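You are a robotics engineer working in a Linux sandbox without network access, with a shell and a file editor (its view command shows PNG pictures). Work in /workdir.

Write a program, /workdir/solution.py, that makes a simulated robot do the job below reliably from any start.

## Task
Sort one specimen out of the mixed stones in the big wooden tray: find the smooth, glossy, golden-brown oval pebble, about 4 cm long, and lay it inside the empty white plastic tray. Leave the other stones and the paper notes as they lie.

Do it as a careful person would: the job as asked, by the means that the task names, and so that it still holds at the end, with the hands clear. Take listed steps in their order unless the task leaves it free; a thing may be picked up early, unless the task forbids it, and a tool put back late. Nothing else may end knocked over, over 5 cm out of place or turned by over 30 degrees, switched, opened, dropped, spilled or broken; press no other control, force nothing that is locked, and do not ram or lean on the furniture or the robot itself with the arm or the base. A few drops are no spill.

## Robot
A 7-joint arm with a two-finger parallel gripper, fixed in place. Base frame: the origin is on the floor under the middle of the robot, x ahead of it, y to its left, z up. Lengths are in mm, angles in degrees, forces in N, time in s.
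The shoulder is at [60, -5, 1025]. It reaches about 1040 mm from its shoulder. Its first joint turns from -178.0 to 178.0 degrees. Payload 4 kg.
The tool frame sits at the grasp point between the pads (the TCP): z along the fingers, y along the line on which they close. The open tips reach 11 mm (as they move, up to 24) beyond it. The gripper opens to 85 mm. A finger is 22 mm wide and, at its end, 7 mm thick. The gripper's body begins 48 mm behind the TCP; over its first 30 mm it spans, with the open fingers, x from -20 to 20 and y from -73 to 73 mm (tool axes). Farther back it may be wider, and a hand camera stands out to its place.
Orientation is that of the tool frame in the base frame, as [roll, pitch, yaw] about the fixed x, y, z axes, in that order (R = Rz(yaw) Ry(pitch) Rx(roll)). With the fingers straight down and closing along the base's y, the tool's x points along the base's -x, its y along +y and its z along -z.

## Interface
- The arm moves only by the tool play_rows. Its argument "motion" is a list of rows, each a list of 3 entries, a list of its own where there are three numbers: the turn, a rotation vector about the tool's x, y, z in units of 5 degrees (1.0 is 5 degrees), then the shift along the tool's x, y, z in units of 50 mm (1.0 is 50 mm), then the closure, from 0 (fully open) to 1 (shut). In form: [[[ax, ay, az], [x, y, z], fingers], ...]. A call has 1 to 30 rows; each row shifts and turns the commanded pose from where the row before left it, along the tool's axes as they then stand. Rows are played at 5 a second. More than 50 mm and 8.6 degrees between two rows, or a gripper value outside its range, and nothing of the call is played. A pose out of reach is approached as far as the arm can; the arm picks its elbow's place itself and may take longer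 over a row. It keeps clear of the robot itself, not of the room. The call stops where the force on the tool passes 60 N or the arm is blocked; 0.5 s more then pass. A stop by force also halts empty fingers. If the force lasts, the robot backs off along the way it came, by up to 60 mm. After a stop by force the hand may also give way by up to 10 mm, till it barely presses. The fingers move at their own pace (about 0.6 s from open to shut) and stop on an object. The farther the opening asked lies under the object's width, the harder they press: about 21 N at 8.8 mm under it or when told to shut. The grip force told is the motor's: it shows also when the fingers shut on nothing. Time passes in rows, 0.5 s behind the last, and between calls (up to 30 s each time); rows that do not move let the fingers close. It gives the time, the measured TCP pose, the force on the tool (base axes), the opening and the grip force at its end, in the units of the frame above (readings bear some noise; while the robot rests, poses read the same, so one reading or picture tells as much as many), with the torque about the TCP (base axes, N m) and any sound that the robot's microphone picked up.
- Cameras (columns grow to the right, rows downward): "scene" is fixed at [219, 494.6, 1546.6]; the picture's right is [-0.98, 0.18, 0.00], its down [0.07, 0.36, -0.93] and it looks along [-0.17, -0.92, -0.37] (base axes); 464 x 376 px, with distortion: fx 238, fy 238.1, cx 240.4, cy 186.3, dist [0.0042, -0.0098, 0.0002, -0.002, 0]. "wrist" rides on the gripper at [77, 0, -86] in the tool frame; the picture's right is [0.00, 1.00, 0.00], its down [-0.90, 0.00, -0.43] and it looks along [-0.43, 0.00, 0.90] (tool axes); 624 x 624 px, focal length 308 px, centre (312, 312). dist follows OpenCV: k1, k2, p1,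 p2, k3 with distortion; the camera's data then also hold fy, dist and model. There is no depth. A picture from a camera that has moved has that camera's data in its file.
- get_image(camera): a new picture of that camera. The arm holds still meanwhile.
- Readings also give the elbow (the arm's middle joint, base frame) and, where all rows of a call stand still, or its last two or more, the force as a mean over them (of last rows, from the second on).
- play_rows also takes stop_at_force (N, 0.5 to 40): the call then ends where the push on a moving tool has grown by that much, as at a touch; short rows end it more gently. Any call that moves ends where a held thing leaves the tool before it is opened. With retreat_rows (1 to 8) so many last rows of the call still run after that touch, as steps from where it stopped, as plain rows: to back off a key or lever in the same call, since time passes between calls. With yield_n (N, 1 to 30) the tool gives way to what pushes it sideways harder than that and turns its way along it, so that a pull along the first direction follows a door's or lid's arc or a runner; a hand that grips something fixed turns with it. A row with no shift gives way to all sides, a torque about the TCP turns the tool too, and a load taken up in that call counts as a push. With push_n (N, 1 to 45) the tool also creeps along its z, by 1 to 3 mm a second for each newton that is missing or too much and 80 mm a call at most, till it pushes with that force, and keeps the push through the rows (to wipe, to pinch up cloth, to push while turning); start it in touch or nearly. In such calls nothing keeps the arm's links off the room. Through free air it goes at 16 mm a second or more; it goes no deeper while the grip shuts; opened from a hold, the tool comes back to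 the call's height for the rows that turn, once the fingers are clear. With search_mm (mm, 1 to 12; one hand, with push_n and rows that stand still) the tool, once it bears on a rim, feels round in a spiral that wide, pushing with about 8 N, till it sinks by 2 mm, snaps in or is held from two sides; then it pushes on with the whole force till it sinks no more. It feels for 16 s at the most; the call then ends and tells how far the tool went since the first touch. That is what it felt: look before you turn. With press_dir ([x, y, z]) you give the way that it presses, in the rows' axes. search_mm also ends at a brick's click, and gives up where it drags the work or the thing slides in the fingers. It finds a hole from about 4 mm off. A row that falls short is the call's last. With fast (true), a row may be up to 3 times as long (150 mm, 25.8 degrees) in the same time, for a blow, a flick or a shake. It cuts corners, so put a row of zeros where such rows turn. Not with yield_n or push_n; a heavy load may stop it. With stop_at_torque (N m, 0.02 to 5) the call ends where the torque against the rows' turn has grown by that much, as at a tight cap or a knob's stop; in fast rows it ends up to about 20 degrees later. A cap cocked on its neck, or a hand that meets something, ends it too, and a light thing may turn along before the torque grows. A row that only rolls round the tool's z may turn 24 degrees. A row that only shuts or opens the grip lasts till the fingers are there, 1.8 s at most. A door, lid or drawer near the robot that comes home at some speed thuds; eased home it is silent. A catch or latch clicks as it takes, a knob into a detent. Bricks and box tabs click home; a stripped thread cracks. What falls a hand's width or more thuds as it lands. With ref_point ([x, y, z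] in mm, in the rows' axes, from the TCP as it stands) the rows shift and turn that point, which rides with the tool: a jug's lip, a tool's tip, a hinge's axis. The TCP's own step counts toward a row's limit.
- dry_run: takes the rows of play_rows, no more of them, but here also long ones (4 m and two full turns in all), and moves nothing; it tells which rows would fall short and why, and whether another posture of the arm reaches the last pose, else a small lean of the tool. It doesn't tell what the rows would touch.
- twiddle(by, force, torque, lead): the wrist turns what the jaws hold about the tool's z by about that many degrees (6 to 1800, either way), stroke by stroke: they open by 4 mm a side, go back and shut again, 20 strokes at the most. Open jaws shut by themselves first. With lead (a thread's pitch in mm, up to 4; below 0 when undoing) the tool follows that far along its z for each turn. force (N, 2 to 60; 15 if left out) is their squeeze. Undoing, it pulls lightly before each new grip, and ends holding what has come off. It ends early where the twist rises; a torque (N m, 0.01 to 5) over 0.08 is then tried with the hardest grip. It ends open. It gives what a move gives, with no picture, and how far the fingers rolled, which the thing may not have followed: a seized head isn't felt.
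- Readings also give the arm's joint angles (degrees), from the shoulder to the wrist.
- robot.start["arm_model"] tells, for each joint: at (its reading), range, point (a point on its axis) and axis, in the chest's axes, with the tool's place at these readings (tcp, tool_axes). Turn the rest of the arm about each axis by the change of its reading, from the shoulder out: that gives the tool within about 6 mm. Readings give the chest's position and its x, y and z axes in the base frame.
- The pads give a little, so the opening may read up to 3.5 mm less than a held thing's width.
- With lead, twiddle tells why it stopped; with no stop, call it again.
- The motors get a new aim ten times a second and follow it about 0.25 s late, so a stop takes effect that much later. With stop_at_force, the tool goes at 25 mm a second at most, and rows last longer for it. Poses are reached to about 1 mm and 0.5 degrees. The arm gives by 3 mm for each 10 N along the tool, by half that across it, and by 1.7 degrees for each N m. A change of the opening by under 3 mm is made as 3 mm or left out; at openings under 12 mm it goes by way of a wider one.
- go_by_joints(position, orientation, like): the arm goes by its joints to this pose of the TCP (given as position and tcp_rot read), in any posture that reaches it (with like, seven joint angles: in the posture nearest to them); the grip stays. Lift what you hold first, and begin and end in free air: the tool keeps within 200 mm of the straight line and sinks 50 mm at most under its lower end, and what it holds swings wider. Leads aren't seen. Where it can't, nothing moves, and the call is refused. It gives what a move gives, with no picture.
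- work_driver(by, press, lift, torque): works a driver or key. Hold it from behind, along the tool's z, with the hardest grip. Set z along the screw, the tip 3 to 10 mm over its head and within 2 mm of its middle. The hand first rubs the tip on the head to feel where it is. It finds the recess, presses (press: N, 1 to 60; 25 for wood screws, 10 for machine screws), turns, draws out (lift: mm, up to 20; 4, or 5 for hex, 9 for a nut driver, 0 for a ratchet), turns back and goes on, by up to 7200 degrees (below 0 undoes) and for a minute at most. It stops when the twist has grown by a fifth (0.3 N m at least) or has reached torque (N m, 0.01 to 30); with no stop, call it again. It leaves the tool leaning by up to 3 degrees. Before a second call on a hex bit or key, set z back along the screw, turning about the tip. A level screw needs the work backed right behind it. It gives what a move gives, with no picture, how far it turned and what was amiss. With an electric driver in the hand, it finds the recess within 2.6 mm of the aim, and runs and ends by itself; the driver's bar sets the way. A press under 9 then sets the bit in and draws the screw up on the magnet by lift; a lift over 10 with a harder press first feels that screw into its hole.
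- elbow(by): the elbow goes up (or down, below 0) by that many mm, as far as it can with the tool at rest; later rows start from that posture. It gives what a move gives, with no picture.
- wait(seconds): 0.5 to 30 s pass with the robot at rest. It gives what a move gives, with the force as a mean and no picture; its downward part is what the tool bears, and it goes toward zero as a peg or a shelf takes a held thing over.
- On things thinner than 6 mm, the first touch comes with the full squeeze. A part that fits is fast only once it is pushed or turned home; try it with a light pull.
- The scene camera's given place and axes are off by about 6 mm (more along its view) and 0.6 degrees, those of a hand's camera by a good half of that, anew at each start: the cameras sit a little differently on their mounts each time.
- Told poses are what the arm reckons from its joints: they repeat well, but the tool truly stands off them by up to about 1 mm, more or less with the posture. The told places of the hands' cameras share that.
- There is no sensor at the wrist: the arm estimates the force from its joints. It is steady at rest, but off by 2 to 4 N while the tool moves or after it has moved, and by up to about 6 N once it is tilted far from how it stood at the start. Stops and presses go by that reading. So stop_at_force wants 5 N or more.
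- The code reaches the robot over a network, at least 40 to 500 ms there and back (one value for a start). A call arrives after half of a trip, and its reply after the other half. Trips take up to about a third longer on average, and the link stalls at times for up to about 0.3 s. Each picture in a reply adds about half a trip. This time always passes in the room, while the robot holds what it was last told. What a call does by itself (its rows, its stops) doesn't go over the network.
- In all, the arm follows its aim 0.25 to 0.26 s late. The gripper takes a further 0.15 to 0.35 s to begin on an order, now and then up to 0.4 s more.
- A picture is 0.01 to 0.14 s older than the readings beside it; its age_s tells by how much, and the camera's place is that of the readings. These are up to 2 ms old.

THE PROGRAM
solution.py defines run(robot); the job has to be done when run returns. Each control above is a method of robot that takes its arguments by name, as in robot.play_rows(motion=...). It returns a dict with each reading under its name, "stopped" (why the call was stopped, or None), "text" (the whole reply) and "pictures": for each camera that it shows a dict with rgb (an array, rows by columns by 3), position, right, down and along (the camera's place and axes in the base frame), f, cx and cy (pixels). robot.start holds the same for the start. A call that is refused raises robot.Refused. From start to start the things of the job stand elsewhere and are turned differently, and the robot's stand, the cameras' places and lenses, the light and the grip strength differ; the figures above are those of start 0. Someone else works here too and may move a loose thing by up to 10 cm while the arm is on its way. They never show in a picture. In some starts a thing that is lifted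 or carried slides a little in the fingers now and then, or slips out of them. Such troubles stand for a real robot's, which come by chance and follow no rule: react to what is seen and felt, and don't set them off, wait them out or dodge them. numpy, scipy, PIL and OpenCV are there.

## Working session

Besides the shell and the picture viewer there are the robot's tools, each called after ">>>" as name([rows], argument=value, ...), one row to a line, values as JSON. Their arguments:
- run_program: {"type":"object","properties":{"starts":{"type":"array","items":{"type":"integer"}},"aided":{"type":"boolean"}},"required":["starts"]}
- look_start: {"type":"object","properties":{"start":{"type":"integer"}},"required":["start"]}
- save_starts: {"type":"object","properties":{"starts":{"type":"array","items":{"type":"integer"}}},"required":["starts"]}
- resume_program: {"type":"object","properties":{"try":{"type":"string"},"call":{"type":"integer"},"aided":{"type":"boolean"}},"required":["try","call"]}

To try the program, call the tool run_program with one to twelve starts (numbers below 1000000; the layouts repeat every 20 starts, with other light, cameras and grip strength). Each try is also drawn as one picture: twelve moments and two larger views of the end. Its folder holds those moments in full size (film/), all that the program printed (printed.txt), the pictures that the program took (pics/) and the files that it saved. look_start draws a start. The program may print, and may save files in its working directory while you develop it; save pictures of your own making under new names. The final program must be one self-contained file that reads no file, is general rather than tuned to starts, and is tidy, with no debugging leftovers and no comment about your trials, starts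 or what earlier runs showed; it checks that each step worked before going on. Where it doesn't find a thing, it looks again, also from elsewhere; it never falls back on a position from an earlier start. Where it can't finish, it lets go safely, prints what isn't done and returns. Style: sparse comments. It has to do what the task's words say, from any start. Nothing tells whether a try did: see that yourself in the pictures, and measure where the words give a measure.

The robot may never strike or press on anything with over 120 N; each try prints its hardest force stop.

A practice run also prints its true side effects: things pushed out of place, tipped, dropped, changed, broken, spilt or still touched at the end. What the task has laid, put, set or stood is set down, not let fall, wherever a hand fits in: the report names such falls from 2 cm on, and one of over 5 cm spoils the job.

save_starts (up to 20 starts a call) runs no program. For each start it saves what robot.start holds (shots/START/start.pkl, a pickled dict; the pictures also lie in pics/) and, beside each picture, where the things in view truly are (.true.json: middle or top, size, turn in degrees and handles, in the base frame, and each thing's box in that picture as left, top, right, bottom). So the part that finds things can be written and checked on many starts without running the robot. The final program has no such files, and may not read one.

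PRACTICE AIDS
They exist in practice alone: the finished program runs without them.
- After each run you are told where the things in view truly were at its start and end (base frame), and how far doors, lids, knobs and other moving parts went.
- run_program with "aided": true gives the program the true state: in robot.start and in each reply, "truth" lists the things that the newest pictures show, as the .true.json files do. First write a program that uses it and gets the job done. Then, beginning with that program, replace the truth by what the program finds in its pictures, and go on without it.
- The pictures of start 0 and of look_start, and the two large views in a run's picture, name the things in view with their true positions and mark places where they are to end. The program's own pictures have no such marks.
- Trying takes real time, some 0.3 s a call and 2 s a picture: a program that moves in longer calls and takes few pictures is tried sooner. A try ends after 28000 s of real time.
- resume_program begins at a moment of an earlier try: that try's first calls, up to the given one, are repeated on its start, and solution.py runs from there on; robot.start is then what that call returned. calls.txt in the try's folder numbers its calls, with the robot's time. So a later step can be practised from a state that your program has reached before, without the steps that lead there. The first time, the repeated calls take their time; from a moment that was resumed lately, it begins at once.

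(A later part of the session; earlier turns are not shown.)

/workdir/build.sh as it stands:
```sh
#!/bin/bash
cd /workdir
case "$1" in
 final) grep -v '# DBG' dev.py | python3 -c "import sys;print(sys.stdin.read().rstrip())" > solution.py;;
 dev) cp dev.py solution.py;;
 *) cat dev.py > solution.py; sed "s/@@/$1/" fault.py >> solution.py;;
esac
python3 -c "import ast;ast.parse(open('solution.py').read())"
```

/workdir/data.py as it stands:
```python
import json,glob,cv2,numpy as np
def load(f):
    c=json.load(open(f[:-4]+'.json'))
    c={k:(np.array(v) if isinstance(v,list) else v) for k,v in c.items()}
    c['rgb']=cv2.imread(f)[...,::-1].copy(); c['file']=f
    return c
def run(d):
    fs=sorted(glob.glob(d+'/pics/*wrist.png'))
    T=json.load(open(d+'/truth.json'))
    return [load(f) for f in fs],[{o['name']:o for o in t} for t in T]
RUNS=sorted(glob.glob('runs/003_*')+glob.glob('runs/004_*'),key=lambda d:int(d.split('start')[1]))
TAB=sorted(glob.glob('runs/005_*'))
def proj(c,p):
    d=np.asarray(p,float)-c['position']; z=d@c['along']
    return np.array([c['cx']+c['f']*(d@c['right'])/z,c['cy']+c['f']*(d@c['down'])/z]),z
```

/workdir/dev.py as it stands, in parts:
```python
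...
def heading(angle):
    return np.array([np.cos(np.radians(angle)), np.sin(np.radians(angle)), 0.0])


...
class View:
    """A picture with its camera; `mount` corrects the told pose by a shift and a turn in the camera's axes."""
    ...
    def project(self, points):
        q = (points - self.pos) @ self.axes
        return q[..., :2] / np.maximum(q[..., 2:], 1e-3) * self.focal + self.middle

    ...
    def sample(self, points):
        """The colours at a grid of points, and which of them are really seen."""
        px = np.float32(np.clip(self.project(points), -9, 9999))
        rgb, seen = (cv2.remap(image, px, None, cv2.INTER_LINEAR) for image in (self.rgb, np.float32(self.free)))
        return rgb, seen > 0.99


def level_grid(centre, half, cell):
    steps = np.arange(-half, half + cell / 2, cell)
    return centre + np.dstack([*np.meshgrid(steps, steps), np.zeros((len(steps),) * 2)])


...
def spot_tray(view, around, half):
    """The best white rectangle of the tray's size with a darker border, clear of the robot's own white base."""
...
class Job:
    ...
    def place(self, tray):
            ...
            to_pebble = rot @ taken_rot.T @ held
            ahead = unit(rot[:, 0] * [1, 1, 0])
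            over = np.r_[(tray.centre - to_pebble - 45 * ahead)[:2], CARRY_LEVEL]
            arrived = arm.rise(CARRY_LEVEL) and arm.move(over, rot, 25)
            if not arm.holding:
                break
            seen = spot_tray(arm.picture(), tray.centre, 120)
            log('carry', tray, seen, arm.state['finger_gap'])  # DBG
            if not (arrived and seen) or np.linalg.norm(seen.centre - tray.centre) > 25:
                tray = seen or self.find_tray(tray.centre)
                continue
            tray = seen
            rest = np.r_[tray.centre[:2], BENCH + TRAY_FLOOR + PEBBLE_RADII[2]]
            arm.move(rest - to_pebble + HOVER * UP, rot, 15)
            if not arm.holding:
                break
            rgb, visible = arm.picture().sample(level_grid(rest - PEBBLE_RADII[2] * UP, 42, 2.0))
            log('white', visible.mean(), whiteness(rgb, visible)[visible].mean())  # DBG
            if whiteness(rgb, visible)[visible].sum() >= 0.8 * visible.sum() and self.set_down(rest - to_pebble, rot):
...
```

>>> run_program(starts=[512342,270463,846024,131985,699106,40527,377748,925869,163290,784411])

```text
start 512342: the program ran to its end; ended at 63 s after 34 calls; force stops 0; side effects: none; picture: runs/015_start512342/film.png
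truly, at the start (base frame, mm): tumbled carnelian middle [281.0, -774.0, 820.0], turned -180.0 degrees; wash tray top [158.0, -445.0, 804.0], turned 37.0 degrees; white plastic tray middle [158.0, -445.0, 812.0], turned 37.0 degrees; big amethyst cluster middle [127.0, -662.0, 829.0], turned -180.0 degrees
truly, at the end (base frame, mm): tumbled carnelian middle [158.0, -446.0, 815.0], turned 179.0 degrees; wash tray top [158.0, -445.0, 804.0], turned 37.0 degrees; white plastic tray middle [158.0, -445.0, 812.0], turned 37.0 degrees; big amethyst cluster middle [127.0, -662.0, 829.0], turned -180.0 degrees; bismuth crystal middle [206.0, -672.0, 816.0], turned 180.0 degrees; green bismuth note middle [220.0, -674.0, 808.0], its own corners [[243.0, -651.0, 809.0], [201.0, -646.0, 808.0], [193.0, -698.0, 808.0], [247.0, -696.0, 808.0]], 100% lying open; peach stilbite on basalt middle [282.0, -669.0, 820.0], turned 180.0 degrees; green stilbite note middle [284.0, -662.0, 808.0], its own corners [[314.0, -641.0, 808.0], [256.0, -639.0, 808.0], [266.0, -691.0, 808.0], [305.0, -688.0, 808.0]], 100% lying open; pale amethyst middle [109.0, -709.0, 829.0], turned 180.0 degrees; long dark amethyst middle [159.0, -705.0, 824.0], turned 180.0 degrees
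The pebble lies in the white tray.

start 270463: the program ran to its end; ended at 56 s after 34 calls; force stops 0; side effects: none; picture: runs/015_start270463/film.png
truly, at the start (base frame, mm): tumbled carnelian middle [231.0, -723.0, 820.0], turned -180.0 degrees; wash tray top [100.0, -395.0, 804.0], turned 113.0 degrees; white plastic tray middle [100.0, -395.0, 812.0], turned 113.0 degrees; porcelain streak plate middle [-120.0, -640.0, 803.0], turned -180.0 degrees; steel pin magnet middle [-240.0, -640.0, 813.0], turned -180.0 degrees; big amethyst cluster middle [77.0, -612.0, 829.0], turned -180.0 degrees
truly, at the end (base frame, mm): tumbled carnelian middle [111.0, -416.0, 815.0], turned -179.0 degrees; wash tray top [100.0, -395.0, 804.0], turned 113.0 degrees; white plastic tray middle [100.0, -395.0, 812.0], turned 113.0 degrees; big amethyst cluster middle [77.0, -612.0, 829.0], turned -180.0 degrees; bismuth crystal middle [156.0, -622.0, 816.0], turned 180.0 degrees; green bismuth note middle [170.0, -624.0, 808.0], its own corners [[193.0, -601.0, 809.0], [151.0, -596.0, 808.0], [143.0, -648.0, 808.0], [198.0, -646.0, 808.0]], 100% lying open; peach stilbite on basalt middle [232.0, -618.0, 820.0], turned -180.0 degrees; green stilbite note middle [234.0, -612.0, 808.0], its own corners [[264.0, -590.0, 808.0], [206.0, -589.0, 808.0], [217.0, -641.0, 808.0], [255.0, -638.0, 808.0]], 100% lying open; long dark amethyst middle [109.0, -655.0, 824.0], turned -180.0 degrees; pale amethyst middle [59.0, -659.0, 829.0], turned 180.0 degrees; pink amethyst note middle [79.0, -651.0, 808.0], its own corners [[101.0, -626.0, 808.0], [52.0, -633.0, 808.0], [57.0, -672.0, 808.0], [99.0, -677.0, 808.0]], 100% lying open; alabaster slab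 middle [170.0, -659.0, 814.0], turned 180.0 degrees; red agate geode middle [305.0, -615.0, 819.0], turned 180.0 degrees; small dark amethyst middle [51.0, -683.0, 818.0], turned 180.0 degrees; green magnesite note middle [181.0, -673.0, 808.0], its own corners [[203.0, -643.0, 809.0], [156.0, -650.0, 808.0], [148.0, -690.0, 808.0], [207.0, -699.0, 808.0]], 100% lying open; white magnesite slab middle [175.0, -683.0, 815.0], turned 180.0 degrees
The pebble lies in the white tray.

start 846024: the program ran to its end; ended at 55 s after 34 calls; force stops 0; side effects: none; picture: runs/015_start846024/film.png
truly, at the start (base frame, mm): tumbled carnelian middle [281.0, -724.0, 820.0], turned -180.0 degrees; wash tray top [277.0, -357.0, 804.0], turned 166.0 degrees; white plastic tray middle [277.0, -357.0, 812.0], turned 166.0 degrees; big amethyst cluster middle [127.0, -612.0, 829.0], turned -180.0 degrees; bismuth crystal middle [206.0, -622.0, 816.0], turned 180.0 degrees; peach stilbite on basalt middle [282.0, -619.0, 820.0], turned 180.0 degrees; green bismuth note middle [220.0, -624.0, 808.0], its own corners [[243.0, -601.0, 809.0], [201.0, -596.0, 808.0], [193.0, -648.0, 808.0], [247.0, -646.0, 808.0]], 100% lying open; green stilbite note middle [284.0, -612.0, 808.0], its own corners [[314.0, -591.0, 808.0], [256.0, -589.0, 808.0], [266.0, -641.0, 808.0], [305.0, -638.0, 808.0]], 100% lying open; long dark amethyst middle [159.0, -655.0, 824.0], turned 180.0 degrees; red agate geode middle [355.0, -615.0, 819.0], turned 180.0 degrees; alabaster slab middle [220.0, -659.0, 814.0], turned 180.0 degrees; pale amethyst middle [109.0, -659.0, 829.0], turned 180.0 degrees; narrow geode half middle [382.0, -626.0, 817.0], turned 180.0 degrees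; green magnesite note middle [231.0, -673.0, 808.0], its own corners [[252.0, -644.0, 809.0], [206.0, -650.0, 808.0], [198.0, -690.0, 808.0], [257.0, -700.0, 808.0]], 100% lying open; white magnesite slab middle [224.0, -683.0, 815.0], turned 180.0 degrees; blue agate slice middle [315.0, -665.0, 811.0], turned 180.0 degrees
truly, at the end (base frame, mm): tumbled carnelian middle [276.0, -357.0, 815.0], turned 178.0 degrees; wash tray top [277.0, -357.0, 804.0], turned 166.0 degrees; white plastic tray middle [277.0, -357.0, 812.0], turned 166.0 degrees; big amethyst cluster middle [127.0, -612.0, 829.0], turned -180.0 degrees; bismuth crystal middle [206.0, -622.0, 816.0], turned 180.0 degrees; green bismuth note middle [220.0, -624.0, 808.0], its own corners [[243.0, -601.0, 809.0], [201.0, -596.0, 808.0], [193.0, -648.0, 808.0], [247.0, -646.0, 808.0]], 100% lying open; long dark amethyst middle [159.0, -655.0, 824.0], turned 180.0 degrees; alabaster slab middle [220.0, -659.0, 814.0], turned 180.0 degrees
The pebble lies in the white tray.

start 131985: the program ran to its end; ended at 61 s after 34 calls; force stops 0; side effects: none; picture: runs/015_start131985/film.png
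truly, at the start (base frame, mm): wash tray top [365.0, -386.0, 804.0], turned -25.0 degrees; white plastic tray middle [365.0, -386.0, 812.0], turned -25.0 degrees
truly, at the end (base frame, mm): tumbled carnelian middle [360.0, -386.0, 815.0], turned 180.0 degrees; wash tray top [365.0, -386.0, 804.0], turned -25.0 degrees; white plastic tray middle [365.0, -386.0, 812.0], turned -25.0 degrees; red agate geode middle [305.0, -615.0, 819.0], turned 180.0 degrees; peach stilbite on basalt middle [232.0, -619.0, 820.0], turned 180.0 degrees; green stilbite note middle [234.0, -612.0, 808.0], its own corners [[264.0, -591.0, 808.0], [206.0, -589.0, 808.0], [216.0, -641.0, 808.0], [255.0, -638.0, 808.0]], 100% lying open; narrow geode half middle [332.0, -626.0, 817.0], turned 180.0 degrees; dark blue dyed geode half middle [399.0, -612.0, 817.0], turned 180.0 degrees; green bismuth note middle [170.0, -624.0, 808.0], its own corners [[193.0, -601.0, 809.0], [151.0, -596.0, 808.0], [143.0, -648.0, 808.0], [197.0, -646.0, 808.0]], 100% lying open; bismuth crystal middle [156.0, -622.0, 816.0], turned 180.0 degrees; pink geodes note middle [403.0, -626.0, 808.0], its own corners [[426.0, -596.0, 808.0], [377.0, -604.0, 808.0], [376.0, -647.0, 808.0], [426.0, -655.0, 808.0]], 100% lying open; small grey geode half middle [369.0, -654.0, 816.0], turned 180.0 degrees; blue agate slice middle [265.0, -665.0, 811.0], turned 180.0 degrees; wide pink geode half middle [331.0, -672.0, 822.0], turned 180.0 degrees; alabaster slab middle [170.0, -659.0, 814.0], turned 180.0 degrees
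The pebble lies in the white tray.

start 699106: the program ran to its end; ended at 68 s after 34 calls; force stops 0; side effects: none; picture: runs/015_start699106/film.png
truly, at the start (base frame, mm): tumbled carnelian middle [281.0, -774.0, 820.0], turned -180.0 degrees; wash tray top [208.0, -472.0, 804.0], turned -85.0 degrees; white plastic tray middle [208.0, -472.0, 812.0], turned -85.0 degrees; big amethyst cluster middle [127.0, -662.0, 829.0], turned -180.0 degrees; pale amethyst middle [109.0, -709.0, 829.0], turned 180.0 degrees; bismuth crystal middle [206.0, -672.0, 816.0], turned 180.0 degrees
truly, at the end (base frame, mm): tumbled carnelian middle [206.0, -474.0, 815.0], turned 179.0 degrees; wash tray top [208.0, -472.0, 804.0], turned -85.0 degrees; white plastic tray middle [208.0, -472.0, 812.0], turned -85.0 degrees; big amethyst cluster middle [127.0, -662.0, 829.0], turned -180.0 degrees; bismuth crystal middle [206.0, -672.0, 816.0], turned 180.0 degrees; green bismuth note middle [220.0, -674.0, 808.0], its own corners [[243.0, -651.0, 809.0], [201.0, -646.0, 808.0], [193.0, -698.0, 808.0], [247.0, -696.0, 808.0]], 100% lying open; peach stilbite on basalt middle [282.0, -669.0, 820.0], turned 180.0 degrees; green stilbite note middle [284.0, -662.0, 808.0], its own corners [[314.0, -641.0, 808.0], [256.0, -639.0, 808.0], [266.0, -691.0, 808.0], [305.0, -688.0, 808.0]], 100% lying open; long dark amethyst middle [159.0, -705.0, 824.0], turned 180.0 degrees; pale amethyst middle [109.0, -709.0, 829.0], turned 180.0 degrees; alabaster slab middle [220.0, -709.0, 814.0], turned 180.0 degrees; green magnesite note middle [231.0, -723.0, 808.0], its own corners [[252.0, -694.0, 809.0], [206.0, -700.0, 808.0], [198.0, -740.0, 808.0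], [257.0, -750.0, 808.0]], 100% lying open
The pebble lies in the white tray.

start 40527: the program ran to its end; ended at 56 s after 34 calls; force stops 0; side effects: none; picture: runs/015_start40527/film.png
truly, at the start (base frame, mm): tumbled carnelian middle [281.0, -724.0, 820.0], turned -180.0 degrees; wash tray top [212.0, -418.0, 804.0], turned -55.0 degrees; white plastic tray middle [212.0, -418.0, 812.0], turned -55.0 degrees; big amethyst cluster middle [127.0, -612.0, 829.0], turned -180.0 degrees; small bismuth bar middle [199.0, -603.0, 812.0], turned 180.0 degrees; pale amethyst middle [109.0, -659.0, 829.0], turned 180.0 degrees; bismuth crystal middle [206.0, -622.0, 816.0], turned 180.0 degrees; long dark amethyst middle [159.0, -655.0, 824.0], turned 180.0 degrees; green bismuth note middle [220.0, -624.0, 808.0], its own corners [[243.0, -601.0, 809.0], [201.0, -596.0, 808.0], [193.0, -648.0, 808.0], [247.0, -646.0, 808.0]], 100% lying open; small dark amethyst middle [100.0, -683.0, 818.0], turned 180.0 degrees; alabaster slab middle [220.0, -659.0, 814.0], turned 180.0 degrees; porcelain streak plate middle [-70.0, -640.0, 803.0], turned 180.0 degrees; green magnesite note middle [231.0, -673.0, 808.0], its own corners [[252.0, -644.0, 809.0], [206.0, -650.0, 808.0], [198.0, -690.0, 808.0], [257.0, -700.0, 808.0]], 100% lying open; grey and purple jasper middle [121.0, -719.0, 822.0], turned 180.0 degrees; white magnesite slab middle [224.0, -683.0, 815.0], turned 180.0 degrees; long pink dolomite middle [193.0, -718.0, 816.0], turned 180.0 degrees
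truly, at the end (base frame, mm): tumbled carnelian middle [211.0, -420.0, 815.0], turned 180.0 degrees; wash tray top [212.0, -418.0, 804.0], turned -55.0 degrees; white plastic tray middle [212.0, -418.0, 812.0], turned -55.0 degrees; big amethyst cluster middle [127.0, -612.0, 829.0], turned -180.0 degrees; bismuth crystal middle [206.0, -622.0, 816.0], turned 180.0 degrees; green bismuth note middle [220.0, -624.0, 808.0], its own corners [[243.0, -601.0, 809.0], [201.0, -596.0, 808.0], [193.0, -648.0, 808.0], [247.0, -646.0, 808.0]], 100% lying open; long dark amethyst middle [159.0, -655.0, 824.0], turned 180.0 degrees; pale amethyst middle [109.0, -659.0, 829.0], turned 180.0 degrees; alabaster slab middle [220.0, -659.0, 814.0], turned 180.0 degrees; green magnesite note middle [231.0, -673.0, 808.0], its own corners [[252.0, -644.0, 809.0], [206.0, -650.0, 808.0], [198.0, -690.0, 808.0], [257.0, -700.0, 808.0]], 100% lying open
The pebble lies in the white tray.

start 377748: the program ran to its end; ended at 56 s after 34 calls; force stops 0; side effects: none; picture: runs/015_start377748/film.png
truly, at the start (base frame, mm): tumbled carnelian middle [231.0, -724.0, 820.0], turned -180.0 degrees; wash tray top [106.0, -421.0, 804.0], turned -109.0 degrees; white plastic tray middle [106.0, -421.0, 812.0], turned -109.0 degrees; red agate geode middle [305.0, -615.0, 819.0], turned 180.0 degrees; dark blue dyed geode half middle [399.0, -612.0, 817.0], turned 180.0 degrees; peach stilbite on basalt middle [232.0, -619.0, 820.0], turned 180.0 degrees; narrow geode half middle [332.0, -626.0, 817.0], turned 180.0 degrees; green stilbite note middle [234.0, -612.0, 808.0], its own corners [[264.0, -591.0, 808.0], [206.0, -589.0, 808.0], [216.0, -641.0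, 808.0], [255.0, -638.0, 808.0]], 100% lying open; pink geodes note middle [403.0, -626.0, 808.0], its own corners [[426.0, -596.0, 808.0], [377.0, -604.0, 808.0], [376.0, -647.0, 808.0], [426.0, -655.0, 808.0]], 100% lying open; teal dyed geode half middle [422.0, -637.0, 817.0], turned 180.0 degrees; green bismuth note middle [170.0, -624.0, 808.0], its own corners [[193.0, -601.0, 809.0], [151.0, -596.0, 808.0], [143.0, -648.0, 808.0], [197.0, -646.0, 808.0]], 100% lying open; small grey geode half middle [369.0, -654.0, 816.0], turned 180.0 degrees; bismuth crystal middle [156.0, -622.0, 816.0], turned 180.0 degrees; wide pink geode half middle [331.0, -672.0, 822.0], turned 180.0 degrees; round desert rose middle [510.0, -605.0, 827.0], turned -180.0 degrees; blue agate slice middle [265.0, -665.0, 811.0], turned 180.0 degrees
truly, at the end (base frame, mm): tumbled carnelian middle [105.0, -421.0, 815.0], turned -180.0 degrees; wash tray top [106.0, -421.0, 804.0], turned -109.0 degrees; white plastic tray middle [106.0, -421.0, 812.0], turned -109.0 degrees; big amethyst cluster middle [77.0, -612.0, 829.0], turned -180.0 degrees; bismuth crystal middle [156.0, -622.0, 816.0], turned 180.0 degrees; green bismuth note middle [170.0, -624.0, 808.0], its own corners [[193.0, -601.0, 809.0], [151.0, -596.0, 808.0], [143.0, -648.0, 808.0], [197.0, -646.0, 808.0]], 100% lying open; peach stilbite on basalt middle [232.0, -619.0, 820.0], turned 180.0 degrees; green stilbite note middle [234.0, -612.0, 808.0], its own corners [[264.0, -591.0, 808.0], [206.0, -589.0, 808.0], [216.0, -641.0, 808.0], [255.0, -638.0, 808.0]], 100% lying open; long dark amethyst middle [109.0, -655.0, 824.0], turned 180.0 degrees; pale amethyst middle [59.0, -659.0, 829.0], turned 180.0 degrees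; alabaster slab middle [170.0, -659.0, 814.0], turned 180.0 degrees; red agate geode middle [305.0, -615.0, 819.0], turned 180.0 degrees; small dark amethyst middle [50.0, -683.0, 818.0], turned 180.0 degrees; green magnesite note middle [181.0, -673.0, 808.0], its own corners [[202.0, -644.0, 809.0], [156.0, -650.0, 808.0], [148.0, -690.0, 808.0], [207.0, -700.0, 808.0]], 100% lying open; white magnesite slab middle [174.0, -683.0, 815.0], turned 180.0 degrees; narrow geode half middle [332.0, -626.0, 817.0], turned 180.0 degrees
The pebble lies in the white tray.

start 925869: the program ran to its end; ended at 52 s after 34 calls; force stops 0; side effects: none; picture: runs/015_start925869/film.png
truly, at the start (base frame, mm): wash tray top [402.0, -432.0, 804.0], turned -13.0 degrees; white plastic tray middle [402.0, -432.0, 812.0], turned -13.0 degrees; curled pink heart note middle [606.0, -615.0, 816.0], its own corners [[611.0, -594.0, 836.0], [586.0, -594.0, 808.0], [594.0, -640.0, 808.0], [612.0, -640.0, 828.0]], 62% lying open
truly, at the end (base frame, mm): tumbled carnelian middle [399.0, -431.0, 815.0], turned 180.0 degrees; wash tray top [402.0, -432.0, 804.0], turned -13.0 degrees; white plastic tray middle [402.0, -432.0, 812.0], turned -13.0 degrees; red agate geode middle [355.0, -615.0, 819.0], turned 180.0 degrees; peach stilbite on basalt middle [282.0, -619.0, 820.0], turned 180.0 degrees; green stilbite note middle [284.0, -612.0, 808.0], its own corners [[314.0, -591.0, 808.0], [256.0, -589.0, 808.0], [266.0, -641.0, 808.0], [305.0, -638.0, 808.0]], 100% lying open; narrow geode half middle [382.0, -626.0, 817.0], turned 180.0 degrees; dark blue dyed geode half middle [449.0, -612.0, 817.0], turned 180.0 degrees; green bismuth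 note middle [220.0, -624.0, 808.0], its own corners [[243.0, -601.0, 809.0], [201.0, -596.0, 808.0], [193.0, -648.0, 808.0], [247.0, -646.0, 808.0]], 100% lying open; bismuth crystal middle [206.0, -622.0, 816.0], turned 180.0 degrees; pink geodes note middle [453.0, -626.0, 808.0], its own corners [[476.0, -596.0, 808.0], [427.0, -604.0, 808.0], [426.0, -647.0, 808.0], [476.0, -655.0, 808.0]], 100% lying open; big amethyst cluster middle [127.0, -612.0, 829.0], turned -180.0 degrees; small grey geode half middle [419.0, -654.0, 816.0], turned 180.0 degrees; blue agate slice middle [315.0, -665.0, 811.0], turned 180.0 degrees; teal dyed geode half middle [472.0, -637.0, 817.0], turned 180.0 degrees; wide pink geode half middle [381.0, -672.0, 822.0], turned 180.0 degrees
The pebble lies in the white tray.

start 163290: the program ran to its end; ended at 55 s after 34 calls; force stops 0; side effects: none; picture: runs/015_start163290/film.png
truly, at the start (base frame, mm): tumbled carnelian middle [281.0, -723.0, 820.0], turned -180.0 degrees; wash tray top [281.0, -405.0, 804.0], turned -133.0 degrees; white plastic tray middle [281.0, -405.0, 812.0], turned -133.0 degrees; big amethyst cluster middle [127.0, -612.0, 829.0], turned -180.0 degrees; pale amethyst middle [109.0, -659.0, 829.0], turned 180.0 degrees; bismuth crystal middle [206.0, -622.0, 816.0], turned 180.0 degrees; long dark amethyst middle [159.0, -655.0, 824.0], turned -180.0 degrees; green bismuth note middle [220.0, -624.0, 808.0], its own corners [[243.0, -601.0, 809.0], [201.0, -596.0, 808.0], [193.0, -648.0, 808.0], [248.0, -646.0, 808.0]], 100% lying open; peach stilbite on basalt middle [282.0, -618.0, 820.0], turned -180.0 degrees; small dark amethyst middle [101.0, -683.0, 818.0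], turned 180.0 degrees; green stilbite note middle [284.0, -612.0, 808.0], its own corners [[314.0, -590.0, 808.0], [256.0, -589.0, 808.0], [267.0, -641.0, 808.0], [305.0, -638.0, 808.0]], 100% lying open; alabaster slab middle [220.0, -659.0, 814.0], turned 180.0 degrees; porcelain streak plate middle [-70.0, -640.0, 803.0], turned -180.0 degrees; green magnesite note middle [231.0, -673.0, 808.0], its own corners [[253.0, -643.0, 809.0], [206.0, -650.0, 808.0], [198.0, -690.0, 808.0], [257.0, -699.0, 808.0]], 100% lying open; white magnesite slab middle [225.0, -683.0, 815.0], turned 180.0 degrees
truly, at the end (base frame, mm): tumbled carnelian middle [281.0, -404.0, 815.0], turned 179.0 degrees; wash tray top [281.0, -405.0, 804.0], turned -133.0 degrees; white plastic tray middle [281.0, -405.0, 812.0], turned -133.0 degrees; big amethyst cluster middle [127.0, -612.0, 829.0], turned -180.0 degrees; peach stilbite on basalt middle [282.0, -618.0, 820.0], turned -180.0 degrees; bismuth crystal middle [206.0, -622.0, 816.0], turned 180.0 degrees; green stilbite note middle [284.0, -612.0, 808.0], its own corners [[314.0, -590.0, 808.0], [256.0, -589.0, 808.0], [267.0, -641.0, 808.0], [305.0, -638.0, 808.0]], 100% lying open; green bismuth note middle [220.0, -624.0, 808.0], its own corners [[243.0, -601.0, 809.0], [201.0, -596.0, 808.0], [193.0, -648.0, 808.0], [248.0, -646.0, 808.0]], 100% lying open; red agate geode middle [355.0, -615.0, 819.0], turned 180.0 degrees; long dark amethyst middle [159.0, -655.0, 824.0], turned -180.0 degrees; alabaster slab middle [220.0, -659.0, 814.0], turned 180.0 degrees; narrow geode half middle [382.0, -626.0, 817.0], turned 180.0 degrees; pale amethyst middle [109.0, -659.0, 829.0], turned 180.0 degrees; green magnesite note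 middle [231.0, -673.0, 808.0], its own corners [[253.0, -643.0, 809.0], [206.0, -650.0, 808.0], [198.0, -690.0, 808.0], [257.0, -699.0, 808.0]], 100% lying open; blue agate slice middle [310.0, -667.0, 811.0], turned -174.0 degrees; dark blue dyed geode half middle [449.0, -611.0, 817.0], turned 180.0 degrees
The pebble lies in the white tray.

start 784411: the program ran to its end; ended at 56 s after 34 calls; force stops 0; side effects: none; picture: runs/015_start784411/film.png
truly, at the start (base frame, mm): tumbled carnelian middle [231.0, -724.0, 820.0], turned -180.0 degrees; wash tray top [346.0, -452.0, 804.0], turned -168.0 degrees; big amethyst cluster middle [77.0, -612.0, 829.0], turned -180.0 degrees; porcelain streak plate middle [-120.0, -640.0, 803.0], turned 180.0 degrees; pale amethyst middle [59.0, -659.0, 829.0], turned 180.0 degrees; small bismuth bar middle [149.0, -603.0, 812.0], turned 180.0 degrees; steel pin magnet middle [-240.0, -640.0, 813.0], turned 180.0 degrees; long dark amethyst middle [109.0, -655.0, 824.0], turned 180.0 degrees; small dark amethyst middle [50.0, -683.0, 818.0], turned 180.0 degrees; bismuth crystal middle [156.0, -622.0, 816.0], turned 180.0 degrees; green bismuth note middle [170.0, -624.0, 808.0], its own corners [[193.0, -601.0, 809.0], [151.0, -596.0, 808.0], [143.0, -648.0, 808.0], [197.0, -646.0, 808.0]], 100% lying open; alabaster slab middle [170.0, -659.0, 814.0], turned 180.0 degrees; grey and purple jasper middle [71.0, -719.0, 822.0], turned 180.0 degrees
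truly, at the end (base frame, mm): tumbled carnelian middle [348.0, -452.0, 815.0], turned -180.0 degrees; wash tray top [346.0, -452.0, 804.0], turned -168.0 degrees; white plastic tray middle [346.0, -452.0, 812.0], turned -168.0 degrees; red agate geode middle [305.0, -615.0, 819.0], turned 180.0 degrees; peach stilbite on basalt middle [232.0, -619.0, 820.0], turned 180.0 degrees; green stilbite note middle [234.0, -612.0, 808.0], its own corners [[264.0, -591.0, 808.0], [206.0, -589.0, 808.0], [216.0, -641.0, 808.0], [255.0, -638.0, 808.0]], 100% lying open; narrow geode half middle [332.0, -626.0, 817.0], turned 180.0 degrees; dark blue dyed geode half middle [399.0, -612.0, 817.0], turned 180.0 degrees; small bismuth bar middle [149.0, -603.0, 812.0], turned 180.0 degrees; green bismuth note middle [170.0, -624.0, 808.0], its own corners [[193.0, -601.0, 809.0], [151.0, -596.0, 808.0], [143.0, -648.0, 808.0], [197.0, -646.0, 808.0]], 100% lying open; bismuth crystal middle [156.0, -622.0, 816.0], turned 180.0 degrees; pink geodes note middle [403.0, -626.0, 808.0], its own corners [[426.0, -596.0, 808.0], [377.0, -604.0, 808.0], [376.0, -647.0, 808.0], [426.0, -655.0, 808.0]], 100% lying open; small grey geode half middle [369.0, -654.0, 816.0], turned 180.0 degrees; teal dyed geode half middle [422.0, -637.0, 817.0], turned 180.0 degrees; blue agate slice middle [265.0, -665.0, 811.0], turned 180.0 degrees; wide pink geode half middle [331.0, -672.0, 822.0], turned 180.0 degrees
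The pebble lies in the white tray.
```

```bash
cd /workdir && cat > t15.py <<'EOF'
from dev import *
import data,glob
np.set_printoptions(precision=1,suppress=True,linewidth=200)
fs=sorted(glob.glob('runs/015_start270463/pics/*wrist.png'))
ims=[]
for f in fs[-3:]:
    v=View(data.load(f),30 if f!=fs[-1] else 85)
    t=spot_tray(v,np.array([100.,-395,825]),120); print(f[-13:],t)
    im=v.rgb.copy()
    if t:
        c=[t.centre+a*100*heading(t.yaw)+b*75*heading(t.yaw+90) for a,b in [(1,1),(1,-1),(-1,-1),(-1,1)]]
        cv2.polylines(im,[np.int32(v.project(np.array(c)))],True,(0,255,0),2)
    ims.append(cv2.resize(im,(400,400)))
gs=sorted(glob.glob('runs/015_start163290/pics/*wrist.png'))
row=[]
for f in (gs[-5],gs[-4],gs[-1]):
    v=View(data.load(f),85); row.append(cv2.resize(v.sample(level_grid(np.array([295.,-695,812]),75,0.4))[0][:,::-1],(400,400)))
cv2.imwrite('v/m.png',np.vstack([np.hstack(ims),np.hstack(row)])[...,::-1])
EOF
python3 t15.py
```

```text
030_wrist.png Tray(centre=array([ 110., -417.,  825.]), yaw=114)
032_wrist.png Tray(centre=array([  98., -389.,  825.]), yaw=114)
042_wrist.png Tray(centre=array([ 102., -397.,  825.]), yaw=114)
```

View /workdir/v/m.png

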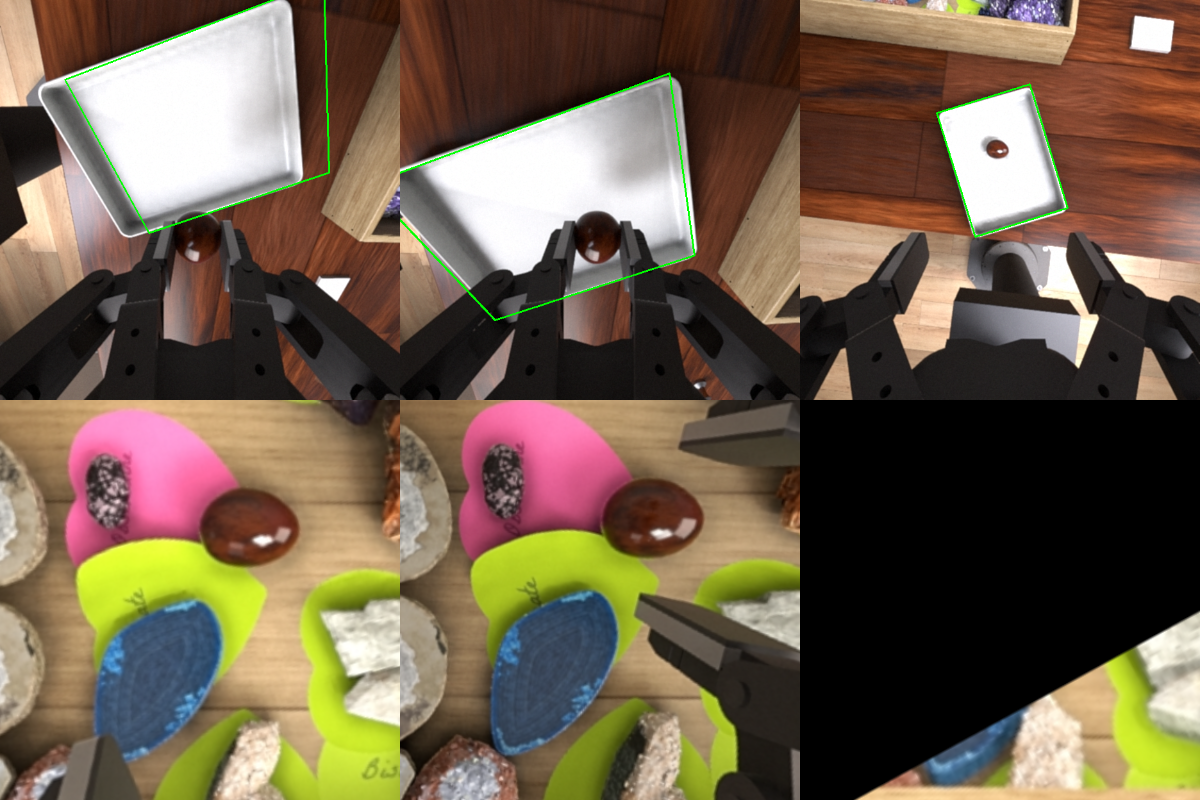

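```bash
cd /workdir && python3 - <<'EOF'
s=open('dev.py').read()
def rep(a,b):
    global s
    assert s.count(a)==1,(s.count(a),a)
    s=s.replace(a,b)
rep("np.linalg.norm(seen.centre - tray.centre) > 25:","np.linalg.norm(seen.centre - tray.centre) > 40:")
rep("            tray = seen\n","            tray = tray._replace(centre=(tray.centre + seen.centre) / 2)\n")
open('dev.py','w').write(s)
EOF
./build.sh final && python3 -c "import solution" && grep -c DBG solution.py; sed -n '/    def place/,/return tray, False/p' solution.py
```

```text
0
    def place(self, tray):
        """Carries the pebble to where the tray stands now and lays it down; gives the tray and whether it did."""
        arm = self.arm
        _, taken_rot, held = self.taken
        for _ in range(5):
            rot = self.placing_rot(tray)
            to_pebble = rot @ taken_rot.T @ held
            ahead = unit(rot[:, 0] * [1, 1, 0])
            over = np.r_[(tray.centre - to_pebble - 45 * ahead)[:2], CARRY_LEVEL]
            arrived = arm.rise(CARRY_LEVEL) and arm.move(over, rot, 25)
            if not arm.holding:
                break
            seen = spot_tray(arm.picture(), tray.centre, 120)
            if not (arrived and seen) or np.linalg.norm(seen.centre - tray.centre) > 40:
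                tray = seen or self.find_tray(tray.centre)
                continue
            tray = tray._replace(centre=(tray.centre + seen.centre) / 2)
            rest = np.r_[tray.centre[:2], BENCH + TRAY_FLOOR + PEBBLE_RADII[2]]
            arm.move(rest - to_pebble + HOVER * UP, rot, 15)
            if not arm.holding:
                break
            rgb, visible = arm.picture().sample(level_grid(rest - PEBBLE_RADII[2] * UP, 42, 2.0))
            if whiteness(rgb, visible)[visible].sum() >= 0.8 * visible.sum() and self.set_down(rest - to_pebble, rot):
                return tray, True
            if not arm.holding:
                break
        if arm.holding:
            raise Failure("the pebble could not be set down in the white tray")
        return tray, False
```

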